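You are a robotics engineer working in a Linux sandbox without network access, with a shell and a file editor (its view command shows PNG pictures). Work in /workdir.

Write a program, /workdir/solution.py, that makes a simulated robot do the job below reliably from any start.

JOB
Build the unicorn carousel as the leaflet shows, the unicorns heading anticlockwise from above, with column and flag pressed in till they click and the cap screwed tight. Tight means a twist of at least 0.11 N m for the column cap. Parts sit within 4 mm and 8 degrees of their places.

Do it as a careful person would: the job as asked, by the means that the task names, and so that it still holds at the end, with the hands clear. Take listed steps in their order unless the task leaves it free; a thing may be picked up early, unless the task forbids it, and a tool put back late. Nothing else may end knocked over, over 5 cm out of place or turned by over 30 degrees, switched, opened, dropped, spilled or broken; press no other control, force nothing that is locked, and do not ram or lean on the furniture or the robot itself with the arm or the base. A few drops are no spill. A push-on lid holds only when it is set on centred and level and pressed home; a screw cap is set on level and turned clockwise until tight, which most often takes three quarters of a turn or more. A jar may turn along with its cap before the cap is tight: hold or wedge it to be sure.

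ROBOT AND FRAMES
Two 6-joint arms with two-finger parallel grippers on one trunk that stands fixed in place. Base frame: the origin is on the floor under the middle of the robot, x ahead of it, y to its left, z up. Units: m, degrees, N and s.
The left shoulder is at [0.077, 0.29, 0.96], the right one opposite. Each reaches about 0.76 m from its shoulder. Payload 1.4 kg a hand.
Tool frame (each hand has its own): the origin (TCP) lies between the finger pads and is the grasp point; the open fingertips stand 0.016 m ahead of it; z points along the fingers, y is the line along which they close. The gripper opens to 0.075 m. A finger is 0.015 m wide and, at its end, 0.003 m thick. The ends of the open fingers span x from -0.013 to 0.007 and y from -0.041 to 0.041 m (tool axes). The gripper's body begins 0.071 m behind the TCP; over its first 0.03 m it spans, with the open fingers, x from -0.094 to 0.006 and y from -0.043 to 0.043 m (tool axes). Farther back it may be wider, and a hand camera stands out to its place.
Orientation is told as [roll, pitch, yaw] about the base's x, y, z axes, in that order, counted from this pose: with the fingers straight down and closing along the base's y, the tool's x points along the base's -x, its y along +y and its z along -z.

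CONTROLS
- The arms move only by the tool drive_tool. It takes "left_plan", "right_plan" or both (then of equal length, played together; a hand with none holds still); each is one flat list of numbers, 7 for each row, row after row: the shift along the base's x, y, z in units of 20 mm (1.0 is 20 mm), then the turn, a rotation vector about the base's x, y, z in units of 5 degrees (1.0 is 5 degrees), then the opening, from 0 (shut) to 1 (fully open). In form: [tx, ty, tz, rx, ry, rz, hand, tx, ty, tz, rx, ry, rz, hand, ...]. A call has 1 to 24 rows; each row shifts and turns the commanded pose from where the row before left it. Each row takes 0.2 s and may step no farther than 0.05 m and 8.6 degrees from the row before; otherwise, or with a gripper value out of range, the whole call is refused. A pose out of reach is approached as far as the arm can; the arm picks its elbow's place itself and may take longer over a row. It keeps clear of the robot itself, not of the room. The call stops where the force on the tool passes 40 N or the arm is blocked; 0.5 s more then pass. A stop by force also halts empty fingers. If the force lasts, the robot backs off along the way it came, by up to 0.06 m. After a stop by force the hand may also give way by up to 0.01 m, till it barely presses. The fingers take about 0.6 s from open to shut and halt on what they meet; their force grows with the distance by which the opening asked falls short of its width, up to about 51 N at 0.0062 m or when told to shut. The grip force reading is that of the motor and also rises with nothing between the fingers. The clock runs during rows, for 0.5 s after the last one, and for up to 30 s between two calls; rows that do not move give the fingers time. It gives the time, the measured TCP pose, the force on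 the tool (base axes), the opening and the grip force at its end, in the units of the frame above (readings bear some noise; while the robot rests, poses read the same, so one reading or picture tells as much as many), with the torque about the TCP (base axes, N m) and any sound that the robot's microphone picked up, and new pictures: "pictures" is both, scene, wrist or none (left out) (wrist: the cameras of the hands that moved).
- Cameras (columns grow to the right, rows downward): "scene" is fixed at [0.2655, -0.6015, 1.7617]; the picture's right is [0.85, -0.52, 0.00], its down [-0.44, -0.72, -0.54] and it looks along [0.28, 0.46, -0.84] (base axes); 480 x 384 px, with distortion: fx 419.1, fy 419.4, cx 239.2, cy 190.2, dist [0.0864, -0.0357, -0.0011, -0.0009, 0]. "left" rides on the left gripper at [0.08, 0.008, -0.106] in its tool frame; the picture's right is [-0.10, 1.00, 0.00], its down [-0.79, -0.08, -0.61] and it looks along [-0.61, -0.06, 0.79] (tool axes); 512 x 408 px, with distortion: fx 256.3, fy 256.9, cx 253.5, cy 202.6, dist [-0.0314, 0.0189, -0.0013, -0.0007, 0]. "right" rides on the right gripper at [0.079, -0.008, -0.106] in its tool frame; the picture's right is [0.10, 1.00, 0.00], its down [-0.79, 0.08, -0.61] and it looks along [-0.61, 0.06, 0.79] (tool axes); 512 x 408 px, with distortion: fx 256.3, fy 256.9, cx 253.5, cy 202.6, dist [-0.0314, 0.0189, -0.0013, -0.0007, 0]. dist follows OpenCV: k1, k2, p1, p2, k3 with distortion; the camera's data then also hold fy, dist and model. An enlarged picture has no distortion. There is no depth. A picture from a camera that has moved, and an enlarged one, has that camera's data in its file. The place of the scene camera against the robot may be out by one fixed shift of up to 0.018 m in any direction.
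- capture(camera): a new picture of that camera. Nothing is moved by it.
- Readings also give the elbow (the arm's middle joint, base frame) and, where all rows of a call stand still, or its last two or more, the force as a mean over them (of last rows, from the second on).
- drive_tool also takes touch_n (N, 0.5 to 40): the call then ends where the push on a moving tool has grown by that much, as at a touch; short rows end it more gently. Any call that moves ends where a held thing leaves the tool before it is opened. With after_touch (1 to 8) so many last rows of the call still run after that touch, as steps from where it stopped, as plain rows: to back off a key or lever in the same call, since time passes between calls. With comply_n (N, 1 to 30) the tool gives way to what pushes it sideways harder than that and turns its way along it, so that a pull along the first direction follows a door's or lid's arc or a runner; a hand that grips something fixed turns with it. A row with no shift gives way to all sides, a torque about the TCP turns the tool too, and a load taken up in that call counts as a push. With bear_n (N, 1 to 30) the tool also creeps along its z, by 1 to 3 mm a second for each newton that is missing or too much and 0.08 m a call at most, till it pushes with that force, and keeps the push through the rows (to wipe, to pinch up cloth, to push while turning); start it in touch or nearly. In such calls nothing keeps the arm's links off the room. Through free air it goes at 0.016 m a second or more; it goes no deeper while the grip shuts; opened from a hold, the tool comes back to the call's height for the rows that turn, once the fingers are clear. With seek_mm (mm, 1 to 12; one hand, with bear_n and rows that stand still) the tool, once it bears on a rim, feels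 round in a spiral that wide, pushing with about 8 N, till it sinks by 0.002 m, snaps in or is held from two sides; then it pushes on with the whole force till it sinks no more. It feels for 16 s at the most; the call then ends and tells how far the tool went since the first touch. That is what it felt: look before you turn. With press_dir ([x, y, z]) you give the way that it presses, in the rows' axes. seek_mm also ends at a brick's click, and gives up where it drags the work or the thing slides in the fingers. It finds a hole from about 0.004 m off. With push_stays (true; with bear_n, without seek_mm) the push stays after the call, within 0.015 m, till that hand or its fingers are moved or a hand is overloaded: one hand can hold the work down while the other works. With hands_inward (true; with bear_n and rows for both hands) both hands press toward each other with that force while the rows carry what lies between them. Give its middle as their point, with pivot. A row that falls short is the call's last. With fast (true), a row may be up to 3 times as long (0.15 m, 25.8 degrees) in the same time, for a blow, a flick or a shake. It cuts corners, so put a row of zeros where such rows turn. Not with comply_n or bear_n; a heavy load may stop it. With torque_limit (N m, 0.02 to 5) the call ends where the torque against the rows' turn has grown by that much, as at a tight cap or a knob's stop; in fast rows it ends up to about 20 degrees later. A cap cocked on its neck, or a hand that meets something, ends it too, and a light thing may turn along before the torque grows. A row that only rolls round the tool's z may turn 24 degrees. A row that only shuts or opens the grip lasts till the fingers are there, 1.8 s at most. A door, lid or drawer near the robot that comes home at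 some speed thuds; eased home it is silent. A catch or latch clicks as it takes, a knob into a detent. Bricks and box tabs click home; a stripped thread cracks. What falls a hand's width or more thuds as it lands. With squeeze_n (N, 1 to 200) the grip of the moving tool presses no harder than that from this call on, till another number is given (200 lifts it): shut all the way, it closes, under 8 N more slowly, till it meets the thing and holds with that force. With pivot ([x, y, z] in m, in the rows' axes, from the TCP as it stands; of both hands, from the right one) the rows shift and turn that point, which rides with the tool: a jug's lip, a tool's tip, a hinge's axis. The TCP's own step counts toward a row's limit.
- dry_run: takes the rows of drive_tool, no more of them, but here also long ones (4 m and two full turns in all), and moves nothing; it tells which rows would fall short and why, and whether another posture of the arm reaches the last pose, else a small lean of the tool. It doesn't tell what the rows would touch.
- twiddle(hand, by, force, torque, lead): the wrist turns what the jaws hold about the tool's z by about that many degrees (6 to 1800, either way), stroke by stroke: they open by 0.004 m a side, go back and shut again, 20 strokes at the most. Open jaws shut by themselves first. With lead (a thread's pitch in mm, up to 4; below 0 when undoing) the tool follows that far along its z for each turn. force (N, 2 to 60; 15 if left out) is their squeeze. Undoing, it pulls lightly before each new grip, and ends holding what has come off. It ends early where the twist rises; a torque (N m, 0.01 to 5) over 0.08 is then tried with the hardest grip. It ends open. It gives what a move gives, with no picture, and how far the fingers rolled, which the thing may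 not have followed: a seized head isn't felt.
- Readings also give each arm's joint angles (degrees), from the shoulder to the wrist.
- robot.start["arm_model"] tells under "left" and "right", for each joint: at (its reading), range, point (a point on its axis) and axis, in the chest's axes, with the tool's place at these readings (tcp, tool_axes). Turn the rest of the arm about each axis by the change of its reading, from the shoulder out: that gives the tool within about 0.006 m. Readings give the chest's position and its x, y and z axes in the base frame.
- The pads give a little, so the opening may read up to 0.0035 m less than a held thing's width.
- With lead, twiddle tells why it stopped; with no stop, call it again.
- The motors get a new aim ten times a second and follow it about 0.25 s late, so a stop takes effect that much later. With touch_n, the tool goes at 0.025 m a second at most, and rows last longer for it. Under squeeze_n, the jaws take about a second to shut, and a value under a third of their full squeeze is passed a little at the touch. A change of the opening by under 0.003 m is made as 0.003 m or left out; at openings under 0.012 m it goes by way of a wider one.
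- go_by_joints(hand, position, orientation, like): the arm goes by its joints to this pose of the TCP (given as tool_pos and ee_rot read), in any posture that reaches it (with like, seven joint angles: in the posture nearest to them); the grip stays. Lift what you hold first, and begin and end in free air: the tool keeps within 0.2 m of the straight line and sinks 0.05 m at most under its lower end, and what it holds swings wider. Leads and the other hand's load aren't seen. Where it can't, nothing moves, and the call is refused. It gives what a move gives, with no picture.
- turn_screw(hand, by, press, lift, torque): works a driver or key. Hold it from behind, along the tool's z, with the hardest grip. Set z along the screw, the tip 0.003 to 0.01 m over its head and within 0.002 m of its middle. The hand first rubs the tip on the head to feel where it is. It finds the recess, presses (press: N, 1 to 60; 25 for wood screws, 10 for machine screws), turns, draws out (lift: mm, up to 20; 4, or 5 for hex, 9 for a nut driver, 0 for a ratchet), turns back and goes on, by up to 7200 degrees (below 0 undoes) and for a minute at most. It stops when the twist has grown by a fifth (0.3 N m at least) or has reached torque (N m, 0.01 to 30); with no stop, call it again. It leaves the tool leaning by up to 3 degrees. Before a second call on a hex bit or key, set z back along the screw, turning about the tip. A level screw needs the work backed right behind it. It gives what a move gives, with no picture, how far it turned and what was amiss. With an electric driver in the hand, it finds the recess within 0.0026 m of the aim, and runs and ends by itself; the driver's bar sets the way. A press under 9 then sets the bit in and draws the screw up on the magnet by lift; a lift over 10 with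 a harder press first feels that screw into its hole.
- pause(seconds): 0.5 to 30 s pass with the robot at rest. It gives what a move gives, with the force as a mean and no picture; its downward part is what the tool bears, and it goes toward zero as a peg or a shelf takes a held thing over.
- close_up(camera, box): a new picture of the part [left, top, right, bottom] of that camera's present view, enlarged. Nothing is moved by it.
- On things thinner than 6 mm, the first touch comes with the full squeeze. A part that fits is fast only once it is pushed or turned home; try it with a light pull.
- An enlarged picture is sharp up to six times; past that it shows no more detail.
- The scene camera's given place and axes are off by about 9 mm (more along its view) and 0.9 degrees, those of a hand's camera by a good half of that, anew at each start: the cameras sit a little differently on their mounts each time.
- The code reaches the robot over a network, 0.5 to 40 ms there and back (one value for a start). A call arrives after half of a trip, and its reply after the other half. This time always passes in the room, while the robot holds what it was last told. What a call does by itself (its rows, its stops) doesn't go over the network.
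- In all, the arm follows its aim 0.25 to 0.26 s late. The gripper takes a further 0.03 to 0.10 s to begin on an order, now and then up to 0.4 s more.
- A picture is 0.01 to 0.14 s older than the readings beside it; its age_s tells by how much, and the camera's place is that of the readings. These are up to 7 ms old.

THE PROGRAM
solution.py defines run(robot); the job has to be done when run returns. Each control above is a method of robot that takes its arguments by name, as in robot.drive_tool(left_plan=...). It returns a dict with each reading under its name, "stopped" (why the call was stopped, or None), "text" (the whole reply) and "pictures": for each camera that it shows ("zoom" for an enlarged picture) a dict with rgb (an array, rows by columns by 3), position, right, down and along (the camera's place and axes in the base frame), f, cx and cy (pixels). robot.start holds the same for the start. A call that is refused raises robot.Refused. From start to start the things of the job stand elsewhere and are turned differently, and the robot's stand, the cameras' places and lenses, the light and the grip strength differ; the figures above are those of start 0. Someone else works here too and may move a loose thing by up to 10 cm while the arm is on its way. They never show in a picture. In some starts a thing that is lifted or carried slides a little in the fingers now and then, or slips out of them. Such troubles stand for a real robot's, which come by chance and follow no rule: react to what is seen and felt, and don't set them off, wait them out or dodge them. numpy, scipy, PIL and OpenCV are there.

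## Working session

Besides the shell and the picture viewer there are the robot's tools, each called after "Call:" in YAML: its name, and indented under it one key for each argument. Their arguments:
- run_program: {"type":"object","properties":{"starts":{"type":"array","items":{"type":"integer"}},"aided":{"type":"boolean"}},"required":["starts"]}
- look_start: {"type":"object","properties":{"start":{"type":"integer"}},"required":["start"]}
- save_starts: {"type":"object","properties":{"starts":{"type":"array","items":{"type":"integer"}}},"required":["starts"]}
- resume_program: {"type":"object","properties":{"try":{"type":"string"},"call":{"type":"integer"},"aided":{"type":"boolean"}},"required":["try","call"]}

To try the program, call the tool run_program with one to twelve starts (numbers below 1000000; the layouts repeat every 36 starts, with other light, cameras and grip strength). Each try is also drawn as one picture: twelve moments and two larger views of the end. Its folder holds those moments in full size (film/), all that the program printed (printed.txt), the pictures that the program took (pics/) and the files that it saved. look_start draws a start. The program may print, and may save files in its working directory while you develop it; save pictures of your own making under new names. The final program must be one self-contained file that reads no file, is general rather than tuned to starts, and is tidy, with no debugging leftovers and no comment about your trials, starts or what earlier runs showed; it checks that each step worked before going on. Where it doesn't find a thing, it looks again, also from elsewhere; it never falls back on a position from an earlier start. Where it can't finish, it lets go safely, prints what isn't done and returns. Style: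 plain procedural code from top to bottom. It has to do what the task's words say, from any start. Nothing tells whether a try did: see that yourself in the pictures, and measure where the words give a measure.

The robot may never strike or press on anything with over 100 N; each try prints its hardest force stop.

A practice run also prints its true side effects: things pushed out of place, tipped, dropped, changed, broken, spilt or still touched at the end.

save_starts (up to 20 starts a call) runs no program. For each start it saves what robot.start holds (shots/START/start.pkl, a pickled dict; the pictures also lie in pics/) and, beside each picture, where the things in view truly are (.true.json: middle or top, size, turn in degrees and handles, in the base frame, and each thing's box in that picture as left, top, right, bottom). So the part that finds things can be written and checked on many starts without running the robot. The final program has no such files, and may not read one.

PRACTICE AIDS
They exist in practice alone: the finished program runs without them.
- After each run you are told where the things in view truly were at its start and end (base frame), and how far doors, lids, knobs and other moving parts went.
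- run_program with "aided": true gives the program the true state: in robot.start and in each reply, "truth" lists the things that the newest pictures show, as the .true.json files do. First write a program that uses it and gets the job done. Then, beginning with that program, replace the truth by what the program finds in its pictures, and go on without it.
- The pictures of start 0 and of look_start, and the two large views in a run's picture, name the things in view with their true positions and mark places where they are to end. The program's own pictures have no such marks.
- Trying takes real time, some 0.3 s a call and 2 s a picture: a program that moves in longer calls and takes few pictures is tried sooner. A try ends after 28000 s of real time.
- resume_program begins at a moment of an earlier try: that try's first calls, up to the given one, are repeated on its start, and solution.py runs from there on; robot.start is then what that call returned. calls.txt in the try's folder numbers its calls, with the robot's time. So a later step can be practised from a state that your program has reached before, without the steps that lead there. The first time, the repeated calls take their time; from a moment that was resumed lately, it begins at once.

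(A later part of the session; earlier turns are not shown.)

```bash
cd /workdir; cat src/80_handling.py
```

```text
# ------------------------------------------------------------------------------- handling parts

ROUGH = np.r_[[1.2 * MM] * 3, [2 * DEG] * 3]


def take(plan):
    """Go to a part, check in a picture that it is still there, grip it and lift it."""
    arm, thing = plan["arm"], plan["thing"]
    width, _, _, squeeze, *_ = HOLDS[thing["kind"]]
    park(other(arm))
    set_jaws(arm, plan["opening"], squeeze_n=squeeze)
    before = thing["pose"]
    ready = way_out(arm, before @ plan["hold"], plan["opening"], WORLD["things"])
    travel(arm, solve_joints(arm["root"], ready))
    picture = snap(arm, middle_of(thing), thing["shape"]["radius"] + 0.02)
    share = refine(thing, [picture], [before], 5 * MM, (2.5, 3))
    lay_down(thing, [picture])
    say("take", thing["kind"], arm["side"], f"share {share:.2f}", md(difference(thing["pose"], before)))  #D
    if share < 0.45:
        thing.update(pose=before, sure=False)
        raise Trouble(f"the {thing['kind']} is not where it was")
    tool = thing["pose"] @ plan["hold"]
    ready = shift(*(tool - before @ plan["hold"])[:3, 3]) @ ready
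    if abs(carry(inv(ready), tool_now(arm)[:3, 3])[1]) > 1.5 * MM:
        glide(arm, ready)
    glide(arm, tool)
    say("  at", md(difference(tool_now(arm), tool)))  #D
    settle(arm, tool, np.zeros(3), ROUGH, 2)
    say("  settled", md(difference(tool_now(arm), tool)))  #D
    set_jaws(arm, 0)
    say("  width", mm(arm["width"]), WORLD["reply"][arm["side"] + "_gripper_force"], md(difference(tool_now(arm), tool)))  #D
    arm.update(held=thing, grip=inv(plan["hold"]))
    check_grip(arm)
    glide(arm, shift(z=LIFT) @ tool)
    say("  lifted", md(difference(tool_now(arm), shift(z=LIFT) @ tool)), dg(arm["command"] - arm["read"]), arm["wrench"])  #D
    check_grip(arm)


def check_grip(arm):
    kind = arm["held"]["kind"]
    if not 0.8 * HOLDS[kind][0] - 2.5 < arm["width"] / MM < HOLDS[kind][0] + 2:
        raise Trouble(f"the hand is not holding the {kind} properly")


def let_go(arm, thing):
    """Open the hand and draw it back from a thing."""
    width = HOLDS[thing["kind"]][0] * MM
    arm["held"], thing["squash"] = None, np.eye(4)
    tool = tool_now(arm)
    openings = np.minimum(width + np.array([14, 10, 6]) * MM, JAW)
    free = gaps(moved_balls(tool, hand_balls(openings)), all_but(thing))
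    set_jaws(arm, openings[np.argmax(np.minimum(free, 2.5 * MM))])
    away = way_out(arm, tool, arm["opening"], WORLD["things"])
    glide(arm, shift(z=0.03) @ tool if away is None else away)


def set_down(arm, target):
    """Lay the held part on the table."""
    thing, tool = arm["held"], target @ inv(arm["grip"])
    travel(arm, solve_joints(arm["root"], shift(z=LIFT) @ tool))
    check_grip(arm)
    glide(arm, shift(z=-2 * MM) @ tool, learn=False)
    thing["pose"] = target
    let_go(arm, thing)


def fetch(thing, goal):
    """Take a part so that it can go to its goal; if need be, lay it down better first."""
    for _ in range(4):
        plan = plan_transfer(thing, goal)
        if plan:
            take(plan)
            return plan["arm"]
        plan = plan_transfer(thing, stopover(thing, goal))
        if plan is None:
            break
        take(plan)
        set_down(plan["arm"], plan["target"])
        locate(thing)
    raise Trouble(f"the {thing['kind']} cannot be taken")


def carousel():
    """The base and all that has been put on it, each after its carrier."""
    return things_of("base") + WORLD["built"]


def attach(thing, job):
    yaw = bearing((inv(job["carrier"]["pose"] @ job["seat"]) @ thing["pose"])[:3, 0])
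    thing.update(carrier=job["carrier"], placed=True, sure=True, lean=np.eye(4),
                 seat=job["seat"] @ turn(Z, yaw * (job["kind"] != "pole")))
    WORLD["built"].append(thing)
    ride(carousel()[:-1])


def ride(fitted=()):
    """Put the models of the carousel's parts on their seats, except those that were just fitted."""
    for thing in carousel()[1:]:
        if not any(thing is one for one in fitted):
            thing["pose"] = thing["carrier"]["pose"] @ thing["seat"] @ thing["lean"]


def spin_model(angle):
    deck = things_of("deck")[0]
    deck.update(seat=deck["seat"] @ turn(Z, angle), pose=deck["pose"] @ turn(Z, angle))
    ride([deck])


def find_poles(pictures, span):
    """Find how far the deck has spun, up to span degrees, and how each pole leans in its hole."""
    deck = things_of("deck")[0]
    spins = np.arange(-span, span + 1)
    tilts = lattice(*[np.linspace(-5, 5, 17) * DEG] * 2)
    tilts = tilts[norm(tilts, axis=1) < 5.1 * DEG]
    leans = shift(z=6 * MM) @ turn(X, tilts[:, 0]) @ turn(Y, tilts[:, 1]) @ shift(z=-6 * MM)
    totals, poles = -1.5 * np.minimum(abs(spins), 3), []
    for hole in np.array(HOLES) * MM:
        foot = deck["pose"] @ shift(*hole)
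        moves = shift(*(carry(deck["pose"] @ turn(Z, spins * DEG), np.r_[hole, 0]) - foot[:3, 3]).T)
        standing_in = [pole for pole in riders(deck, "pole") if norm(pole["seat"][:2, 3] - hole) < MM]
        for picture in pictures if not standing_in else ():
            totals += rod_scores(picture, {"shape": SHAPES["hole"], "pose": foot}, moves)
        for pole in standing_in:
            motions = moves[:, None] @ deck["pose"] @ pole["seat"] @ leans @ inv(pole["pose"])
            scores = sum(rod_scores(picture, one, motions) for picture in pictures
                         for one in [pole] + riders(pole, "short straw", "long straw"))
            scores -= 0.6 * norm(difference(leans, pole["lean"])[:, 3:], axis=1) / DEG
            totals += scores.max(1)
            poles.append((pole, scores.argmax(1)))
    for pole, best in poles:
        pole["lean"] = leans[best[totals.argmax()]]
    if abs(spins[totals.argmax()]) > 1.5: say("  spin found", spins[totals.argmax()], np.round(np.sort(totals)[[-1, -2, -5, 0]]))  #D
    spin_model(spins[totals.argmax()] * DEG)


def rod_scores(picture, thing, motions):
    """How much of a round thing's outline, filled with its colour, shows after each motion."""
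    local, _, normals = projected(picture, thing)
    maps, poses = edge_maps(picture), motions @ thing["pose"]

    def indices(points):
        spots = np.round(pixels(picture, carry(poses, points))).astype(int) + SLIDE
        x, y = np.moveaxis(spots.clip(0, np.array(maps.shape[:0:-1]) - 1), -1, 0)
        return y, x

    edges = maps[(directions(normals), *indices(local))]
    if not thing["shape"]["paint"]:
        return edges.sum(-1)
    colour = np.pad(coloured(picture, thing["shape"]["paint"][0][0], 0.1), SLIDE)
    return np.sum((0.25 + edges) * colour[indices(local * UP)], -1)


def riders(carrier, *kinds):
    return [thing for thing in carousel()[1:] if thing["carrier"] is carrier and thing["kind"] in kinds]


def scene_for(thing, point):
    """The middle and radius of what has to be seen while a part's mouth is at a point."""
    base = carousel()[0]["pose"]
    if thing and thing["kind"] == "canopy":
        return carry(base, 0.11 * UP), 0.14
    if things_of("canopy")[0]["placed"]:
        return carry(base, 0.195 * UP), 0.075
    return point + 0.35 * (carry(base, 0.04 * UP) - point), 0.1


def watch(arm, thing, point, sweep):
    """Bring the other hand's camera to where it sees a point from another side than this one's.

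    The canopy hides its place, so it is watched from low down, with all of the carousel.
    """
    watcher, (centre, radius) = other(arm), scene_for(thing, point)
    obstacles = WORLD["things"] + [one for joints in [*sweep, None] for one in arm_things(arm, joints)]
    around = np.vstack([carry(one["pose"], one["shape"]["corners"]) for one in carousel() + [thing]])
    around = RANDOM.choice(around[norm(around - centre, axis=1) < max(radius, 0.09)], 40)
    if thing["kind"] == "canopy":
        point, elevation, aims = centre, 0.2, [(0.09, (0.25, 0.45), (0, 30))] * 2
    else:
        elevation, aims = 0.5, [(size, (0.17, 0.38), (10, 65)) for size in (0.04, 0.07)]
    postures = np.vstack([viewpoints(watcher, point, *one, obstacles) for one in aims])
    blinds = [] if thing["kind"] == "canopy" else all_but(thing)
    mouth = sightlines(watcher, postures, point + circle(0.008, 0.002, 8), blinds)[0].mean(1)
    rest = sightlines(watcher, postures, around, [])[0].mean(1)
    ways = carry(tool_pose(watcher["root"], postures), watcher["mount"][:3, 3]) - point
    own = unit(carry(tool_now(arm), arm["mount"][:3, 3]) - point)
    across = norm(np.cross(unit(ways), own), axis=1)
    costs = (-3 * mouth - 4 * rest - 2.5 * across + 3 * norm(ways, axis=1)
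             + 1.5 * abs(unit(ways)[:, 2] - elevation) + 0.1 * effort(watcher, postures))
    i = go_to_one(watcher, postures, costs)
    say("watch", f"seen {mouth[i]:.2f} {rest[i]:.2f} across {across[i]:.2f}", mm(ways[i]))  #D


def carousel_beliefs(parts, home, doubt):
    """That the base is within doubt mm of its home and that the other parts are on their seats."""
    return [near(parts[0], (doubt, doubt, 1.5), (0.3, 0.3, 0.1), home)] + [
        near(one, *LOOSENESS.get(one["kind"], (0.25, 0.5)), one["seat"] @ one["lean"], one["carrier"])
        for one in parts[1:]]


def find_axle(pictures):
    """Fit the parts on the carousel's axis and give them.

    The last picture finds them. Then the first one's camera is taken to be right, so that all
    comes out in its arm's own frame.
    """
    axle = [one for one in carousel() if one["kind"] in ANCHORS]
    base, camera, home = axle[0], pictures[-1]["pose"], axle[0]["home"]
    for attempt in range(5):
        jitter = RANDOM.normal(0, min(attempt, 1), 6) * np.r_[[2 * MM] * 3, DEG, DEG, 0]
        base["pose"], pictures[-1]["pose"] = nudged(home, jitter), camera
        ride()
        fit(pictures[-1:], [(axle, (8 + 4 * attempt) * MM)], carousel_beliefs(axle, home, 3 + 2 * attempt))
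        fit(pictures, [(axle, 5 * MM)], carousel_beliefs(axle, home, 1 + attempt)
            + [near(picture, 2, 0.4) for picture in pictures[1:]])
        ride(axle)
        say("  axle", f"{share_of(axle, 0):.2f} {share_of(axle, -1):.2f}", sum(one["points"] for one in axle), "base", md(difference(base["pose"], home)), "cam", md(difference(pictures[-1]["pose"], camera)))  #D
        if share_of(axle) > 0.7 - 0.04 * attempt:
            if attempt > 1 or share_of(axle[:2], 0) > 0.5:
                base["home"] = shift(*base["pose"][:2, 3], TABLE)
            return axle
    base["pose"] = home
    ride()
    raise Trouble("the carousel is not as it was")


def look(arm, point, thing=None, spread=(1, 1), span=9, alone=False):
    """Fit the carousel, and a thing that may be off by spread, in both hands' pictures or in this
    one's alone. The deck may have spun by span degrees."""
    pictures = [snap(one, *scene_for(thing, point)) for one in (arm, other(arm))[:2 - alone]]
    looked(pictures, arm, thing, spread, span)  #D
    study(pictures, thing, spread, span)
    if thing and thing is arm["held"]:
        arm["grip"] = inv(tool_now(arm)) @ thing["pose"]


def study(pictures, thing, spread, span):
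    cameras = [near(picture, 2, 0.4) for picture in pictures[1:]]
    group = find_axle(pictures)
    base, decks = group[0], group[1:2]
    poles = []
    if decks and not things_of("canopy")[0]["placed"]:
        find_poles(pictures, span)
        poles = riders(decks[0], "pole")
        straws = [one for pole in poles for one in riders(pole, "short straw", "long straw")]
        group = group + poles + straws
    searches, beliefs = [(group, 0)], carousel_beliefs(group, base["home"], 1) + cameras
    if thing:
        was = thing["pose"]  #D
        searches.append(([thing], 2.5 * spread[0] * MM))
        beliefs.append(near(thing, *spread))
    fit(pictures, searches, beliefs)
    for deck in decks:
        spin = bearing((inv(base["pose"] @ deck["seat"]) @ deck["pose"])[:3, 0])
        deck["seat"] = deck["seat"] @ turn(Z, spin)
    for pole in poles:
        axis = (inv(pole["carrier"]["pose"] @ pole["seat"]) @ pole["pose"])[:3, 2]
        pole["lean"] = standing(6 * MM * UP, axis, (1, 0, 0)) @ shift(z=-6 * MM)
    ride(group)
    if thing: say("look", thing["kind"], thing["match"], thing["points"], md(difference(thing["pose"], was)))  #D
    if poles: say("  poles", *[f"{share_of([p]):.2f}{dg(difference(p['lean'], np.eye(4))[3:5]).round(1)}" for p in poles])  #D


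def target_for(job, thing, height):
    """Where a held part has to be at this height in its carrier's frame.

    Round parts keep their yaw. A leaning pole is met at its top and then stood upright.
    """
    carrier, way = job["carrier"], FITS[job["kind"]]
    place = job["seat"] @ shift(z=(height + way.mouth - way.seated) * MM)
    pose = carrier["pose"] @ inv(carrier["lean"]) @ place
    if height > way.meets - 10:
        pose[:3, 3] = (carrier["pose"] @ place)[:3, 3]
    yaw = 0.0 if "unicorn" in job["kind"] else bearing((inv(pose) @ thing["pose"])[:3, 0])
    return pose @ turn(Z, yaw) @ shift(z=-way.mouth * MM)


def mouth_of(thing, pose=None):
    return carry(thing["pose"] if pose is None else pose, FITS[thing["kind"]].mouth * MM * UP)


def bring(arm, job):
    """Carry the held part to above its place, and the other hand to where it can watch."""
    thing, goal = arm["held"], goal_for(job)
    park(other(arm))
    options = ways_to_put(arm, job["kind"], inv(arm["grip"])[None], np.zeros(1), goal, all_but(thing))
    if not options:
        raise Trouble(f"the {job['kind']} cannot be put on with this grip")
    tool = goal["poses"][options[0][1]] @ inv(arm["grip"])
    sweep = upward(arm, tool[None], np.linspace(goal["rise"], 0, 3))[0]
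    travel(arm, sweep[0])
    check_grip(arm)
    watch(arm, thing, mouth_of(thing, target_for(job, thing, FITS[job["kind"]].meets)), sweep)


def aim(arm, job):
    """Bring the held part's mouth to just above its carrier's, checked in pictures.

    Its last way down is to be made by the shoulder alone, whose arc is allowed for. It is aimed a
    little short, for the soft wrist lets it slide outward as soon as it touches.
    """
    thing, way = arm["held"], FITS[job["kind"]]
    yaw = 3 if "unicorn" in job["kind"] else 20
    tolerance = np.r_[way.slack * MM, way.slack * MM, 1.3 * MM, DEG, DEG, yaw * DEG]
    for attempt in range(5):
        target, point = target_for(job, thing, way.meets), mouth_of(thing, arm["grip"])
        joints = solve_joints(arm["root"], target @ inv(arm["grip"]))
        if np.isnan(joints).any():
            raise Trouble(f"the place of the {job['kind']} is out of reach")
        frames = link_frames(arm["root"], joints)
        x, y, z = jacobian(frames, carry(frames[6], point))[:3] @ give_for(arm, joints, point, UP)
        joints[1] -= 2.5 * MM / norm((target[:3, 3] - arm["root"][:3, 3])[:2])
        short = np.array([x, y]) * -0.7 * MM / max(np.hypot(x, y), z) * (way.released < way.meets)
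        goal = shift(*short) @ tool_pose(arm["root"], joints)
        error = difference(goal @ shift(*point), tool_now(arm) @ shift(*point))
        say("aim", attempt, md(error))  #D
        if attempt and abs(error / tolerance).max() < 1.2 + 0.15 * attempt:
            return
        if norm(error[:3]) > 6 * MM:
            glide(arm, shift(z=2 * MM) @ goal)
        settle(arm, goal, point, tolerance, 5)
        say("  settled", md(difference(goal @ shift(*point), tool_now(arm) @ shift(*point))))  #D
        look(arm, mouth_of(thing, target), thing)


def offset_of(job, thing, height):
    """Where a part's mouth is, in mm, from where it ought to be at a height."""
    target = target_for(job, thing, height)
    return (mouth_of(thing) - mouth_of(thing, target)) @ target[:3, :3] / MM


def engage(arm, job):
    """Get the held part started on its carrier."""
    thing = arm["held"]
    for _ in range(4):
        aim(arm, job)
        for depth in (4, 6):
            plunge(arm, job, depth)
            look(arm, mouth_of(thing), thing, (1, 2))
            offset = offset_of(job, thing, FITS[job["kind"]].meets)
            say("engage", offset)  #D
            if norm(offset[:2]) > 2.5:
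                break
            if offset[2] < -2.3:
                return
        glide(arm, shift(z=(7 - offset[2]) * MM) @ tool_now(arm))
        look(arm, mouth_of(thing), thing, (2, 3))
    raise Trouble(f"the {job['kind']} does not go on")


def height_of(job, thing):
    """How high a part is in its carrier's frame, in mm."""
    return carry(inv(job["carrier"]["pose"]), thing["pose"][:3, 3])[2] / MM


def plunge(arm, job, depth):
    """Lower the held part into its carrier's mouth with the shoulder alone."""
    way = np.array([0, 1, 0, 0, 0, 0])
    drop = (height_of(job, arm["held"]) - FITS[job["kind"]].meets + depth) * MM
    joints = posture(arm)
    angle = drop / norm((arm["held"]["pose"][:3, 3] - arm["root"][:3, 3])[:2])
    rows = [np.where(way, command_for(arm, joints + way * angle * part, way), arm["command"])
            for part in (0, 0.3, 0.55, 0.8, 1)]
    drive(arm, rows)
    say("plunge", f"{height_of(job, arm['held']) - FITS[job['kind']].meets:.1f}", dg(posture(arm) - joints), arm["wrench"])  #D


def lower(arm, job, height, force=0.0):
    """Slide the held part down to a height on its carrier, leaning on it with a force."""
    thing = arm["held"]
    target = target_for(job, thing, height)
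    start, end = tool_now(arm), target @ inv(arm["grip"])
    step = difference(end, start)
    count = int(norm(step[:3]) / (5 * MM)) + 3
    path = solve_joints(arm["root"], np.array([nudged(start, step * part)
                                               for part in np.linspace(0, 1, count + 1)]))
    if leeway(path).min() < -3.5 * DEG:
        raise Trouble("the way down is out of reach")
    rows, way, anchor = [], np.zeros(6), path[0]
    for k, joints in enumerate(path[1:]):
        moving = abs(joints - anchor) > 0.15 * DEG
        way, anchor = np.where(moving, np.sign(joints - anchor), way), np.where(moving, joints, anchor)
        rows.append(command_for(arm, joints, way))
    give = give_for(arm, path[-1], mouth_of(thing, arm["grip"]), -target[:3, 2])
    forces = np.r_[np.minimum(0.3 * np.arange(count), min(force, 1)), np.linspace(min(force, 1), force, int(force / 4) + 2)]
    drive(arm, [rows[min(k, count - 1)] + give * push for k, push in enumerate(forces)])
    say("lower", force, f"{height_of(job, thing) - height:.1f}", md(difference(thing["pose"], target)), arm["wrench"])  #D


def thread(arm, job):
    """Draw a straw or a unicorn a little way down its pole, so that the pole stands upright.

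    It is to slide the rest of the way by itself; pushed, it would bind and tip the deck.
    """
    thing, height = arm["held"], FITS[job["kind"]].released
    lower(arm, job, height)
    for _ in range(3):
        look(arm, mouth_of(thing), thing, (1, 2))
        offset = offset_of(job, thing, height)
        say("thread", offset)  #D
        if norm(offset[:2]) < 1.3:
            break
        settle(arm, target_for(job, thing, height + offset[2]) @ inv(arm["grip"]),
               mouth_of(thing, arm["grip"]), np.r_[0.7 * MM, 0.7 * MM, 4 * MM, [1.5 * DEG] * 3], 2)


def seat(arm, job):
    """Push the held part home; the column and the flag have to click."""
    thing, way = arm["held"], FITS[job["kind"]]
    for force in way.forces:
        WORLD["clicked"] = False
        lower(arm, job, way.released, force)
        if WORLD["clicked"]:
            return
        look(arm, mouth_of(thing), thing, (2, 3))
        offset = offset_of(job, thing, way.released)
        say("seat", force, offset)  #D
        if offset[2] < 2.5 and job["kind"] not in ("column", "flag"):
            return
    raise Trouble(f"the {job['kind']} does not go home")
```

```bash
cd /workdir; cat src/45_parts.py src/90_steps.py src/75_plans.py
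```

```text
HOLES = [(56, 0), (0, 56), (-56, 0), (0, -56)]
RACK_HOLES = [(-61, y) for y in (-75, -25, 25, 75)]
UNICORN_PEGS = [(-95, y) for y in (-50, 0, 50, 100)]
BOARD = 8.5
COAT = np.r_[lattice((-16, -5, 6, 17), (-3, 3), (18, 29)), [(-23, 0, 4), (22, 0, 4), (27, 0, 42)]]
HAIR = [(-26, 0, 25), (-28, 0, 18), (9, 0, 44), (12, 0, 50)]
SLAB = plank((-140, -135, 0), (140, 135, BOARD))


def straw_shape(length, colour):
    return joined(
        lathe([(3.3, 1), (4.4, 0), (5.9, 0), (5.9, length), (4.4, length), (3.3, length - 1),
               (3.3, 1, 0)]),
        rod(6, 0, length), balls((0, 0, 6), (0, 0, length - 6), 6.5),
        painted(colour, *[circle(4, z, 4) for z in np.linspace(2, length - 2, 4)]), rests=(0, 90))


def unicorn_shape(*paints):
    blocks = [[(-21, 13.5), (21, 13.5), (21, 32), (-21, 32)],
              [(-27, 0), (-22.3, 0), (-11, 16.5), (-22.9, 20)],
              [(20.1, 0), (25.4, 0), (20.3, 21), (10.7, 16)],
              [(10.3, 31), (22.4, 31), (22.3, 44), (20.5, 50.5), (12.6, 51.3)],
              [(18.5, 41.4), (30.1, 37.4), (32.6, 40.9), (20.7, 50.6)]]
    return joined(
        prism([(-27, 0), (-22.3, 0), (-13, 13.5), (12.2, 13.5), (20.1, 0), (25.4, 0), (20.3, 21),
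               (22.4, 31), (22.3, 40.1), (30.1, 37.4), (32.6, 40.9), (20.7, 50.6), (12.6, 51.3),
               (10.3, 32), (-21, 32), (-21, 21), (-22.9, 20)], 5.85, parts=["lines"]),
        *[prism(corners, 5.85, parts=["blocks"]) for corners in blocks],
        prism([(6.4, 31.8), (9.5, 32), (16.1, 51.1), (13.5, 54.3), (7.1, 45.3)], 2.5),
        prism([(-30.8, 14.2), (-26.9, 12.6), (-21.1, 23.1), (-21.1, 31.3), (-28, 28.5)], 2.8),
        lathe([(4, 32, 0), (3.2, 32)], hides=False),
        box((-31, -6, 0), (25, 6, 32)), box((6, -6, 32), (33, 6, 60)),
        balls((-25, 0, 23), (16, 0, 23), 8), balls((-22, 0, 6), (-22, 0, 6), 7),
        balls((21, 0, 6), (21, 0, 6), 7), balls((15, 0, 40), (25, 0, 48), 9),
        *paints, rests=(0, 90, -90))


SHAPES = {
    "base": joined(
        lathe([(0, 0), (62, 0), (62, 17.6), (58, 21.7), (3.9, 21.7), (3.9, 44.6), (2.7, 46),
               (0, 46)]),
        rod(62, 0, 22), rod(4, 22, 46), painted("purple", circle(58, 4), circle(55, 20)),
        rests=[0], level=True),
    "disc": joined(
        lathe([(4.2, 1.4), (5.6, 0), (24.7, 0), (24.7, 10), (5.6, 10), (4.2, 8.6), (4.2, 1.4, 0)]),
        rod(25, 0, 10), hoop(20, 5, 5.5), painted("white", circle(22, 10), circle(13, 10, 6)),
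        surround=circle(40, 0), rests=[0]),
    "deck": joined(
        lathe([(4.3, 0, 0), (75, 0), (75, 15), (25.5, 15), (25.5, 31), (23.45, 31), (22.25, 29.8),
               (22.25, 15, 0), (4.3, 15), (4.3, 0, 0)]),
        *[lathe([(4, 15, 0), (3.1, 15)], hole, hides=False) for hole in HOLES],
        rod(75, 0, 15), rod(25.5, 15, 31), hoop(67.5, 7.5, 8), hoop(40, 7.5, 8),
        painted("teal", circle(72, 3), circle(72, 13)), rests=[0]),
    "hole": joined(lathe([(4, 15, 0), (3.1, 15)], hides=False), rod(4, 3, 15)),
    "column": joined(
        lathe([(0, 0), (21, 0, 0), (22.1, 3.9), (22.1, 108.8), (17.7, 121, 0), (13.5, 128, 0),
               (16.7, 129.6), (12.9, 130, 0), (12.9, 159), (0, 159)]),
        rod(22.2, 0, 115), rod(18, 115, 131), rod(13.5, 131, 159),
        balls((0, 0, 22), (0, 0, 105), 23), hoop(17, 5, 5), balls((0, 0, 130), (0, 0, 146), 15),
        painted("pink", *[circle(19, z, 8) for z in (7, 40, 73, 106)]),
        rests=(0, 90), yaws=(0, 180)),
    "pole": joined(
        lathe([(0, 0), (2, 0), (3, 1, 0), (3, 123), (2, 124), (0, 124)]), rod(3, 0, 124),
        balls((0, 0, 3), (0, 0, 121), 3.5), painted("gold", lattice([0], [0], range(22, 124, 9))),
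        rests=[90]),
    "short straw": straw_shape(19.4, "orange"),
    "long straw": straw_shape(40, "blue"),
    "purple unicorn": unicorn_shape(painted("purple", COAT)),
    "white unicorn": unicorn_shape(painted("pink", HAIR), painted("white", COAT)),
    "canopy": joined(
        lathe([(80, 0), (80, 17.7), (23.5, 44), (16.3, 45.8), (16.3, 56), (13.8, 56), (13.8, 40, 0)]),
        rod(80, 0, 22), rod(68, 22, 28), rod(55, 28, 34), rod(42, 34, 40), rod(29, 40, 45),
        rod(16.3, 45, 56), hoop(72, 9, 9), hoop(45, 24, 9),
        painted("pink", circle(76, 15, 15), circle(50, 30, 9)), rests=(0, 180)),
    "cap": joined(
        lathe([(13.5, 0), (16.1, 0), (16.1, 12.1, 0), (15.3, 12.9), (5.95, 12.9), (5.95, 22.8),
               (3.9, 22.8), (2.57, 21.5), (2.57, 10, 0)]),
        rod(16.1, 0, 13), rod(6, 13, 23), hoop(10, 6.5, 6.5), balls((0, 0, 17), (0, 0, 17), 7),
        painted("red", circle(14, 2, 8), circle(14, 11, 8), circle(4, 21, 4)),
        rests=(0, 90, 150), yaws=(0, 180)),
    "crown": joined(
        lathe([(17, 1.2), (18.2, 0, 0), (19.55, 0), (19.55, 15, 0), (17, 15), (17, 1.2, 0)]),
        *[prism([(-6.7, 15), (6.7, 15), (0, 24.7)], 1, turn(Z, 45 * DEG * k) @ shift(y=18.3 * MM))
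          for k in range(8)],
        rod(19.6, 0, 25), hoop(13, 7, 7), hoop(13, 18, 7),
        painted("gold", circle(18, 3), circle(18, 13)),
        rests=(0, 90, 180), yaws=(0, 11, 22, 34, 180)),
    "flag": joined(
        lathe([(0, 0), (1.4, 0), (2.5, 1, 0), (2.5, 16, 0), (3.9, 16), (6, 18), (6, 28.2),
               (3.9, 30.1), (2.5, 30.1, 0), (2.5, 58), (0, 58)]),
        prism([(2, 38.1), (33.9, 47.2), (2, 56.1)], 0.7),
        rod(2.5, 0, 58), rod(6, 16, 30), box((2, -1, 38), (18, 1, 56)), box((18, -1, 43), (34, 1, 52)),
        balls((0, 0, 3), (0, 0, 55), 3), balls((0, 0, 23), (0, 0, 23), 7),
        balls((8, 0, 47), (29, 0, 47), 4),
        painted("blue", circle(4, 19, 4), circle(4, 27, 4),
                [(6, 0, 42), (6, 0, 52), (12, 0, 47), (19, 0, 47), (26, 0, 47)]),
        painted("wood", lattice([0], [0], (3, 8, 13, 34, 45, 55))), rests=(95, -95)),
    "board": joined(
        SLAB, painted("wood", square(128, BOARD)), surround=square(152, 0),
        rests=[0], yaws=(0, 90), level=True),
    "pole board": joined(
        SLAB, plank((-74, -90, BOARD), (-48, 90, 26.7)),
        *[rod(3, BOARD, 17, (-111, y)) for _, y in RACK_HOLES], level=True),
    "unicorn board": joined(
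        SLAB, plank((-68, -113, BOARD), (-42, -87, 20)),
        *[rod(3, BOARD, 30, peg) for peg in UNICORN_PEGS],
        painted("purple", [(x + along, y, 34) for x, y in UNICORN_PEGS for along in (-15, 0, 15)]),
        level=True),
    "leaflet": joined(
        plank((-210, -1, 0), (210, 1, 305)),
        painted("white", lattice(range(-200, 201, 50), [0], (8, 100, 190, 298))),
        surround=lattice(range(-200, 201, 50), [-15], [-10]), rests=[-30], level=True),
    "stand": joined(box((-200, -490, 0), (160, 490, 893)), rod(45, 893, 975, (60, 300)),
                    rod(45, 893, 975, (60, -300))),
    "walls": joined(box((-800, -900, -700), (700, -710, 900)), box((-800, 850, -700), (700, 950, 900)),
                    box((240, -900, 420), (700, 900, 900))),
    "unknown": joined(box((160, -900, 700), (1200, 900, 880)), box((680, -330, 700), (1200, 330, 1020))),
}

# How each part is held: its width, the stretch of its axis that the pads may take, the squeeze
# in N and, unless it is round, the directions from which the hand may come.
HOLDS = {"disc": (49.4, 0, 10, 20), "deck": (51, 16, 31, 40), "column": (44.2, 45, 105, 20),
         "pole": (6, 35, 122, 15), "short straw": (11.8, 0, 19.4, 10), "long straw": (11.8, 0, 40, 10),
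         "purple unicorn": (11.7, 14, 32, 10, (0, 180)), "white unicorn": (11.7, 14, 32, 10, (0, 180)),
         "canopy": (32.6, 46, 56, 1), "cap": (32.2, 0, 12, 6), "crown": (39.1, 0, 15, 12),
         "flag": (12, 18, 28, 30)}
WEIGHTS = {"deck": 2.0, "column": 0.7, "canopy": 0.6}
THIN = ("column", "canopy", "cap", "crown")

# How each part goes on its carrier: the heights in the carrier's frame at which it is seated, is
# let go, meets the carrier and is clear of it; the height of the place on the part that meets it;
# how exactly that has to be aimed; and the forces with which it is pushed home, one after another.
Fit = namedtuple("Fit", "seated released meets clear mouth slack forces")
FITS = {"disc": Fit(21.7, 21.7, 46, 46, 0, 0.6, (1, 2, 3)),
        "deck": Fit(31.1, 31.1, 46, 46, 0, 0.6, (2, 4, 6)),
        "column": Fit(18, 18, 33, 34, 0, 0.7, (17, 19, 22, 25)),
        "pole": Fit(3, 3, 15, 15, 0, 0.65, (1, 1.5, 2)),
        "short straw": Fit(12, 99, 124, 124, 0, 0.6, (0, 0)),
        "long straw": Fit(12, 99, 124, 124, 0, 0.6, (0, 0)),
        "purple unicorn": Fit(17.9, 85.5, 110.5, 124, 13.5, 0.65, (0, 0)),
        "white unicorn": Fit(38.5, 85.5, 110.5, 124, 13.5, 0.65, (0, 0)),
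        "canopy": Fit(91.3, 119, 119, 159, 40, 0.6, ()),
        "cap": Fit(155.5, 155.5, 159, 159, 0, 0.6, (0, 0.5, 1)),
        "crown": Fit(131.6, 131.6, 171, 171, 0, 0.6, (1, 2, 3)),
        "flag": Fit(10, 10, 22.8, 22.8, 0, 0.6, (8, 12, 16, 20, 25))}

ANCHORS = ("base", "deck", "column", "canopy", "cap")
# By how many mm and degrees parts may stand off their seats.
LOOSENESS = {"deck": (0.25, (0.6, 0.6, 3)), "pole": (0.4, (3, 3, 0.1)),
             "canopy": (0.5, 0.7), "cap": ((0.3, 0.3, 1.5), 0.5),
             "purple unicorn": (0.4, (2, 2, 5)), "white unicorn": (0.4, (2, 2, 5))}
# ------------------------------------------------------------------------------------ the steps

def job_for(kind, carrier, hole=(0, 0), yaw=0.0):
    return {"kind": kind, "carrier": carrier,
            "seat": shift(*np.r_[hole, FITS[kind].seated] * MM) @ turn(Z, yaw)}


def offer(kind):
    """A loose part of this kind and, for each arm, grasps of it with their costs.

    Grasps that it takes a stopover to get are among them, at a price.
    """
    loose = [thing for thing in things_of(kind) if not thing["placed"]]
    thing = min(loose, key=lambda thing: thing.get("failures", 0) + norm(middle_of(thing) - middle_of(carousel()[0])))
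    holds, costs = [rows[:400] for rows in fitting_grasps(kind)]
    takes = [ways_to_take(arm, thing) for arm in WORLD["arms"]]
    return thing, [(arm, np.r_[own, holds], np.r_[own_costs, costs + 6])
                   for arm, (own, _, own_costs) in zip(WORLD["arms"], takes)]


def choose(jobs):
    """The job that is best done next, the part for it and the spin that the deck is to get first."""
    offers = {kind: offer(kind) for kind in {job["kind"] for job in jobs}}
    on_deck = jobs[0]["kind"] == "pole" or jobs[0]["carrier"]["kind"] == "pole"
    best = (np.inf, 0, jobs[0])
    for spin in sorted(np.arange(-170, 181, 17.0) * DEG, key=abs) if on_deck else ():
        price = 1.5 * (spin != 0) + abs(spin) / (150 * DEG)
        if price + 1 > best[0]:
            break
        spin_model(spin)
        for job in jobs:
            thing, ways = offers[job["kind"]]
            for arm, holds, costs in ways:
                for *_, cost in ways_to_put(arm, job["kind"], holds, costs, goal_for(job), all_but(thing), 1):
                    best = min(best, (cost + price, spin, job), key=lambda option: option[0])
        spin_model(-spin)
    say("choose", best[2]["kind"], f"{best[0]:.1f}", dg(best[1]))  #D
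    return best[2], offers[best[2]["kind"]][0], best[1]
# ------------------------------------------------------------------------------ planning grasps

LIFT = 0.045


def grasps(kind, count):
    """Random poses of the hand in a part's frame, and a cost for how little of it the pads hold."""
    _, low, high, _, *sides = HOLDS[kind]
    around = RANDOM.choice(sides[0], count) if sides else RANDOM.uniform(0, 360, count)
    poses = (shift(z=RANDOM.uniform(low, high, count) * MM)
             @ hand_pose(around * DEG, RANDOM.uniform(-180, 180, count) * DEG)
             @ shift(RANDOM.uniform(-3, 8, count) * MM, 0, RANDOM.triangular(-13, -13, 6, count) * MM))
    axis = lattice([0], [0], np.linspace(low, high, 25)) * MM
    x, _, z = np.moveaxis(carry(inv(poses), axis) / MM, -1, 0)
    held = ((x < 6) & (z < 15) & (z > -12) & (x > z - 19) & (x > -16)).mean(1) * (high - low)
    return poses, 3 * np.maximum(1 - held / min(high - low, 16), 0) ** 2 + 9 * (held < 4)


def upward(arm, tools, heights):
    """The postures for each tool pose, raised by each of the heights."""
    return solve_joints(arm["root"], shift(z=np.asarray(heights)) @ tools[:, None])


def awkwardness(joints):
    """A cost for joints near their ends and for a stretched elbow, which is hard to steer."""
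    spare = leeway(joints)
    return np.where(spare > 0, np.exp(-abs(spare) / (6 * DEG))
                    + np.exp((48 * DEG - joints[..., 2]) / (14 * DEG)), np.inf)


def strain(arm, tools, rise):
    """A quick cost for tool poses that are reached from above: joint ranges, slope and table."""
    corners = [(7, 0, 16), (-4, 0, 16), (-92, 0, -60), (-44, 0, -190), (87, 0, -115)]
    heights = carry(tools, np.array(corners) * MM)[..., 2] - TABLE
    good = (heights > np.array([0, 0, 15, 35, 28]) * MM).all(1) & (abs(tools[:, 2, 1]) < 0.45)
    costs = np.full(len(tools), np.inf)
    costs[good] = awkwardness(upward(arm, tools[good], (0, rise))).max(1) + 4 * tools[good, 2, 1] ** 2
    return costs


def crowding(arm, joints, opening, obstacles):
    """A cost for coming near things; the fingertips may come very near to what things lie on."""
    spheres = arm_balls(arm, joints, opening)
    spheres[..., 2 * len(FINGER):, 3] += 3 * MM
    flat = [thing for thing in obstacles if thing["kind"].endswith("board")]
    others = [thing for thing in obstacles if not thing["kind"].endswith("board")]
    below, beside = gaps(spheres, flat), gaps(spheres, others, 0)
    cost = np.exp(-abs(below) / MM) + 2 * np.exp(-abs(beside) / (2.5 * MM))
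    return np.where((below > 0) & (beside > 0) & (own_gap(arm, joints) > 0.01), cost, np.inf)


def cheapest(costs, count):
    order = np.argsort(costs)[:count]
    return order[np.isfinite(costs[order])]


def way_out(arm, tool, opening, obstacles):
    """The tool pose to which the open hand best draws back from a grasp, or None."""
    share = np.array([0, 0.35, 0.65, 1])[:, None]
    steps = unit(share * UP - (1 - share) * tool[:3, 2])[:, None] * np.arange(10)[:, None] * 0.008
    poses = shift(*np.moveaxis(steps, -1, 0)) @ tool
    joints = solve_joints(arm["root"], poses)
    free = gaps(arm_balls(arm, np.nan_to_num(joints), opening), obstacles)
    good = np.cumprod((leeway(joints) > -2 * DEG) & (free > np.minimum(free[:, :1], 2 * MM) - MM), 1)
    scores = np.where(good, np.minimum(free, 0.016) - 0.0002 * abs(np.arange(10) - 5), -1)
    scores += 0.5 * np.minimum(free[:, 1:4], 6 * MM).mean(1, keepdims=True)
    best = np.unravel_index(scores.argmax(), scores.shape)
    return poses[best] if good[best] and free[best] > 6 * MM else None


def fitting_grasps(kind, count=3000):
    """Grasps in which the hand meets the part only with its pads."""
    if "grasps" not in SHAPES[kind]:
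        poses, costs = grasps(kind, 4 * count)
        keep = cheapest(costs + RANDOM.uniform(0, 1.5, len(costs)), 2 * count)
        free = gaps(moved_balls(poses[keep], hand_balls((HOLDS[kind][0] + 8) * MM)),
                    [{"shape": SHAPES[kind], "pose": np.eye(4)}], -1)
        good = free > 0.5 * MM
        poses, costs = poses[keep[good]], costs[keep[good]] + np.exp(-free[good] / MM)
        mouths = carry(inv(poses @ WORLD["arms"][0]["mount"]), FITS[kind].mouth * MM * UP)
        aside = np.arctan2(abs(mouths[:, 1]), mouths[:, 2])
        SHAPES[kind]["grasps"] = poses, costs + np.clip(aside / (10 * DEG) - 2.6, 0, 2)
    poses, costs = SHAPES[kind]["grasps"]
    if kind == "flag" or "unicorn" in kind:
        return poses, costs
    chosen = RANDOM.integers(0, len(poses), 8 * count)
    return turn(Z, RANDOM.uniform(0, 360, len(chosen)) * DEG) @ poses[chosen], costs[chosen]


def ways_to_take(arm, thing):
    """Grasps by which this arm can lift a part: poses in its frame, openings and costs."""
    holds, costs = fitting_grasps(thing["kind"], 12000 if thing["kind"] == "flag" else 3000)
    tools = thing["pose"] @ holds
    costs = costs + strain(arm, tools, LIFT)
    keep = cheapest(costs + RANDOM.uniform(0, 2, len(costs)), 900)
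    spare = RANDOM.choice([3 * MM, 5 * MM, 8 * MM, 8 * MM], len(keep))
    openings = np.minimum(HOLDS[thing["kind"]][0] * MM + 2 * spare, JAW)
    costs = costs[keep] + 1.5 * np.exp(-spare / (3 * MM))
    joints = upward(arm, tools[keep], (0, 0.02, LIFT))
    for level in range(3):
        good = np.isfinite(costs)
        costs[good] += crowding(arm, joints[good, level], openings[good], all_but(thing)) / (1 + level)
    best = cheapest(costs, 500)
    return holds[keep[best]], openings[best], costs[best]


def ways_to_put(arm, kind, holds, costs, goal, obstacles, count=20):
    """Of these grasps and the goal's poses, the pairs that let a part be set down from above.

    Gives the grasp's and the pose's number and the cost; best first.
    """
    pairs = np.unique(RANDOM.integers(0, [len(holds), len(goal["poses"])], (20000, 2)), axis=0)
    tools = goal["poses"][pairs[:, 1]] @ holds[pairs[:, 0]]
    costs = costs[pairs[:, 0]] + goal["costs"][pairs[:, 1]] + 2 * strain(arm, tools, goal["rise"])
    keep = cheapest(costs + RANDOM.uniform(0, 1, len(costs)), 600)
    joints = upward(arm, tools[keep], np.linspace(0, goal["rise"], int(goal["rise"] / 0.015) + 2))
    opening, costs = (HOLDS[kind][0] + 6) * MM, costs[keep]
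    crowds = crowding(arm, joints[:, 0], opening, obstacles)
    good = cheapest(costs + crowds, 120)
    costs = costs[good] + np.max([crowds[good]] + [
        crowding(arm, joints[good, level], opening, obstacles)
        for level in range(1, joints.shape[1])], axis=0)
    return [(*pairs[keep[good[i]]], costs[i]) for i in cheapest(costs, count)]


def goal_for(job):
    """The poses in which a part may be let go, and from how high it comes."""
    way = FITS[job["kind"]]
    yaws = np.zeros(1) if "unicorn" in job["kind"] else np.arange(0, 360, 3.0)
    place = (job["carrier"]["pose"] @ inv(job["carrier"]["lean"]) @ job["seat"]
             @ shift(z=(way.released - way.seated) * MM))
    return {"poses": place @ turn(Z, yaws * DEG), "costs": 0 * yaws,
            "rise": (way.clear - way.released + 14) * MM}


def plan_transfer(thing, goal):
    """The best way to take a part and to set it down at the goal, or None."""
    plans = []
    for arm in WORLD["arms"]:
        holds, openings, costs = ways_to_take(arm, thing)
        if not len(holds):
            continue
        for i, j, cost in ways_to_put(arm, thing["kind"], holds, costs, goal, all_but(thing)):
            if way_out(arm, thing["pose"] @ holds[i], openings[i], WORLD["things"]) is not None:
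                plans.append({"arm": arm, "thing": thing, "hold": holds[i], "opening": openings[i],
                              "target": goal["poses"][j], "cost": cost})
                break
    return min(plans, key=lambda plan: plan["cost"], default=None)


def free_places(thing, count=1500):
    """Random poses in which a part would rest between or on the boards, clear of everything."""
    shape = thing["shape"]
    boards = np.array([board["pose"][:2, 3] for board in things_of("pole board", "unicorn board")])
    low, high = np.array([boards[:, 0].mean() - 0.14, boards[:, 1].min() - 0.1]), boards.max(0) + 0.1
    spin = RANDOM.uniform(0, 360, count) * (thing["kind"] != "flag" and "unicorn" not in thing["kind"])
    poses = (shift(*RANDOM.uniform(low, high, (count, 2)).T) @ turn(Z, RANDOM.uniform(0, 7, count))
             @ turn(X, RANDOM.choice(shape["rests"][:2], count) * DEG) @ turn(Z, spin * DEG)
             @ shift(*-shape["middle"]))
    corners = carry(poses, shape["corners"])
    ground = ground_under(corners + 0.012 * unit(corners - corners.mean(1, keepdims=True)))
    poses[:, 2, 3] += ground.max(1) - corners[..., 2].min(1) + MM
    good = (np.ptp(ground, axis=1) == 0) & (corners[..., 0].min(1) > low[0] - 0.02)
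    raised = moved_balls(shift(z=0.012) @ poses, shape["balls"])
    flat = [one for one in all_but(thing) if one["kind"].endswith("board")]
    good &= gaps(raised, flat) > 0.008
    return poses[good & (gaps(raised, all_but(thing, *flat), 0) > 0.025)]


def stopover(thing, goal):
    """As a goal, the places on the table from which a part could best be taken to its goal."""
    places = free_places(thing)
    totals = np.full(len(places), 6.0)
    holds, costs = fitting_grasps(thing["kind"])
    for arm in WORLD["arms"]:
        for i, _, cost in ways_to_put(arm, thing["kind"], holds, costs, goal, all_but(thing), 120):
            totals = np.minimum(totals, cost + strain(arm, places @ holds[i], LIFT))
    return {"poses": places, "costs": totals, "rise": LIFT}
```

```bash
cd /workdir; ./lg 047 "axle" 200 | tail -32; sed -n 1,40p src/20_arm.py
```

```text
[0|1731] screwing left 3.2 25 70.0
[12|1765] cap at 155.4 [ -0.9   1.1 204.5]
[19|1792] screw 119.52 False 31.9 0.09 [1.4 0.  0.2] 15.2
[21|1794] after  cap [469 -22 955] 173 t0 deck [469 -23 788] -139 t0 base [470 -23 763] -72 t0
[24|1803] cap at 154.5 [ -1.1   1.1 203.6]
[31|1829] screw 119.95 False 31.6 0.09 [ 0.9 -0.5  0.5] 14.9
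[33|1831] after  cap [468 -22 954] 53 t1 deck [469 -23 788] -139 t1 base [470 -23 763] -72 t0
[36|1840] cap at 153.5 [ -1.1   1.8 202.5]
[41|1864] screw 120.13 False 31.6 0.1 [ 0.9 -0.2  0.3] 14.9
[43|1865] after  cap [470 -23 953] -66 t0 deck [470 -23 788] -140 t0 base [470 -23 763] -72 t0
[46|1875] cap at 152.4 [ -0.8   1.3 201.5]
[53|1900] screw 119.08 False 31.9 0.1 [0.2 0.3 0.5] 14.9
[55|1902] after  cap [470 -22 952] 176 t0 deck [470 -23 788] -140 t0 base [470 -23 763] -72 t0
[58|1911] cap at 151.3 [  0.    1.5 200.3]
[63|1935] screw 120.72 False 31.6 0.07 [ 0.  -0.6 -0.3] 14.9
[65|1937] after  cap [470 -23 951] 56 t0 deck [470 -23 788] -141 t0 base [470 -23 763] -72 t0
[68|1946] cap at 150.2 [  0.1   1.5 199.3]
[75|1978] screw 118.85 False 31.3 0.17 [-0.2  0.2 -0.1] 14.6
[77|1979] after  cap [480 -28 953] -15 t8 deck [493 -46 791] -174 t8 base [494 -47 763] -82 t0
# ------------------------------------------------------------------------------------ arm model

JOINT_AXES = (Z, Y, Y, Y, X, Z)
JOINT_STEPS = [shift(*step) for step in [
    (0, 0, 0), (0.02, 0, 0), (0, 0, 0.264), (-0.06, 0, 0.245), (0, 0, 0.074), (0, 0, 0)]]
TOOL_STEP = np.array([0.044, 0.0, 0.1663])
LOWEST = np.array([-143, -80, 26, -83, -83, -113]) * DEG
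HIGHEST = np.array([143, 112, 165, 83, 83, 113]) * DEG
LINK_MASSES = [(1, 1.4, (0, 0, 0.13)), (2, 1.0, (-0.05, 0, 0.12)), (3, 0.45, (0, 0, 0.05)),
               (4, 0.35, (0, 0, 0.02)), (5, 0.65, (0, 0, 0.07))]
STIFFNESS = np.array([80, 80, 80, 20, 10, 10])                      # N m per radian
FRICTION = np.array([0.35, 1.1, 0.7, 0.75, 0.5, 0.55]) * DEG        # lag behind the command
SCATTER = np.array([0.1, 0.18, 0.16, 0.15, 0.16, 0.15]) * DEG       # of where a joint stops
SAG = np.array([0, 0.05, 0, 0.35, 0.9, 0]) * DEG                    # per N m, unseen by the motors
PLAY = np.array([0.16, 0.05, 0.03, 0.04, 0.08, 0.07]) * DEG
JAW = 0.075


def link_frames(root, joints):
    """The frames of the six links and of the tool."""
    frames = [root]
    for i, axis in enumerate(JOINT_AXES):
        frames.append(frames[-1] @ JOINT_STEPS[i] @ turn(axis, joints[..., i]))
    return np.stack(frames[1:] + [frames[-1] @ shift(*TOOL_STEP)], -3)


def tool_pose(root, joints):
    return link_frames(root, joints)[..., 6, :, :]


def solve_joints(root, tool):
    """Joint angles for tool poses; NaN where they are out of reach."""
    wrist = inv(root) @ tool @ shift(*-TOOL_STEP)
    swing = bearing(wrist[..., :3, 3])
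    flat = turn(Z, -swing) @ wrist
    pitch = wrapped(np.arctan2(flat[..., 0, 2], flat[..., 2, 2]) - np.pi / 2) + np.pi / 2
    out = flat[..., 0, 3] - 0.02 - 0.074 * np.sin(pitch)
    high = flat[..., 2, 3] - 0.074 * np.cos(pitch)
    upper, fore = 0.264, np.hypot(0.06, 0.245)
    cosine = (out ** 2 + high ** 2 - upper ** 2 - fore ** 2) / (2 * upper * fore)
```

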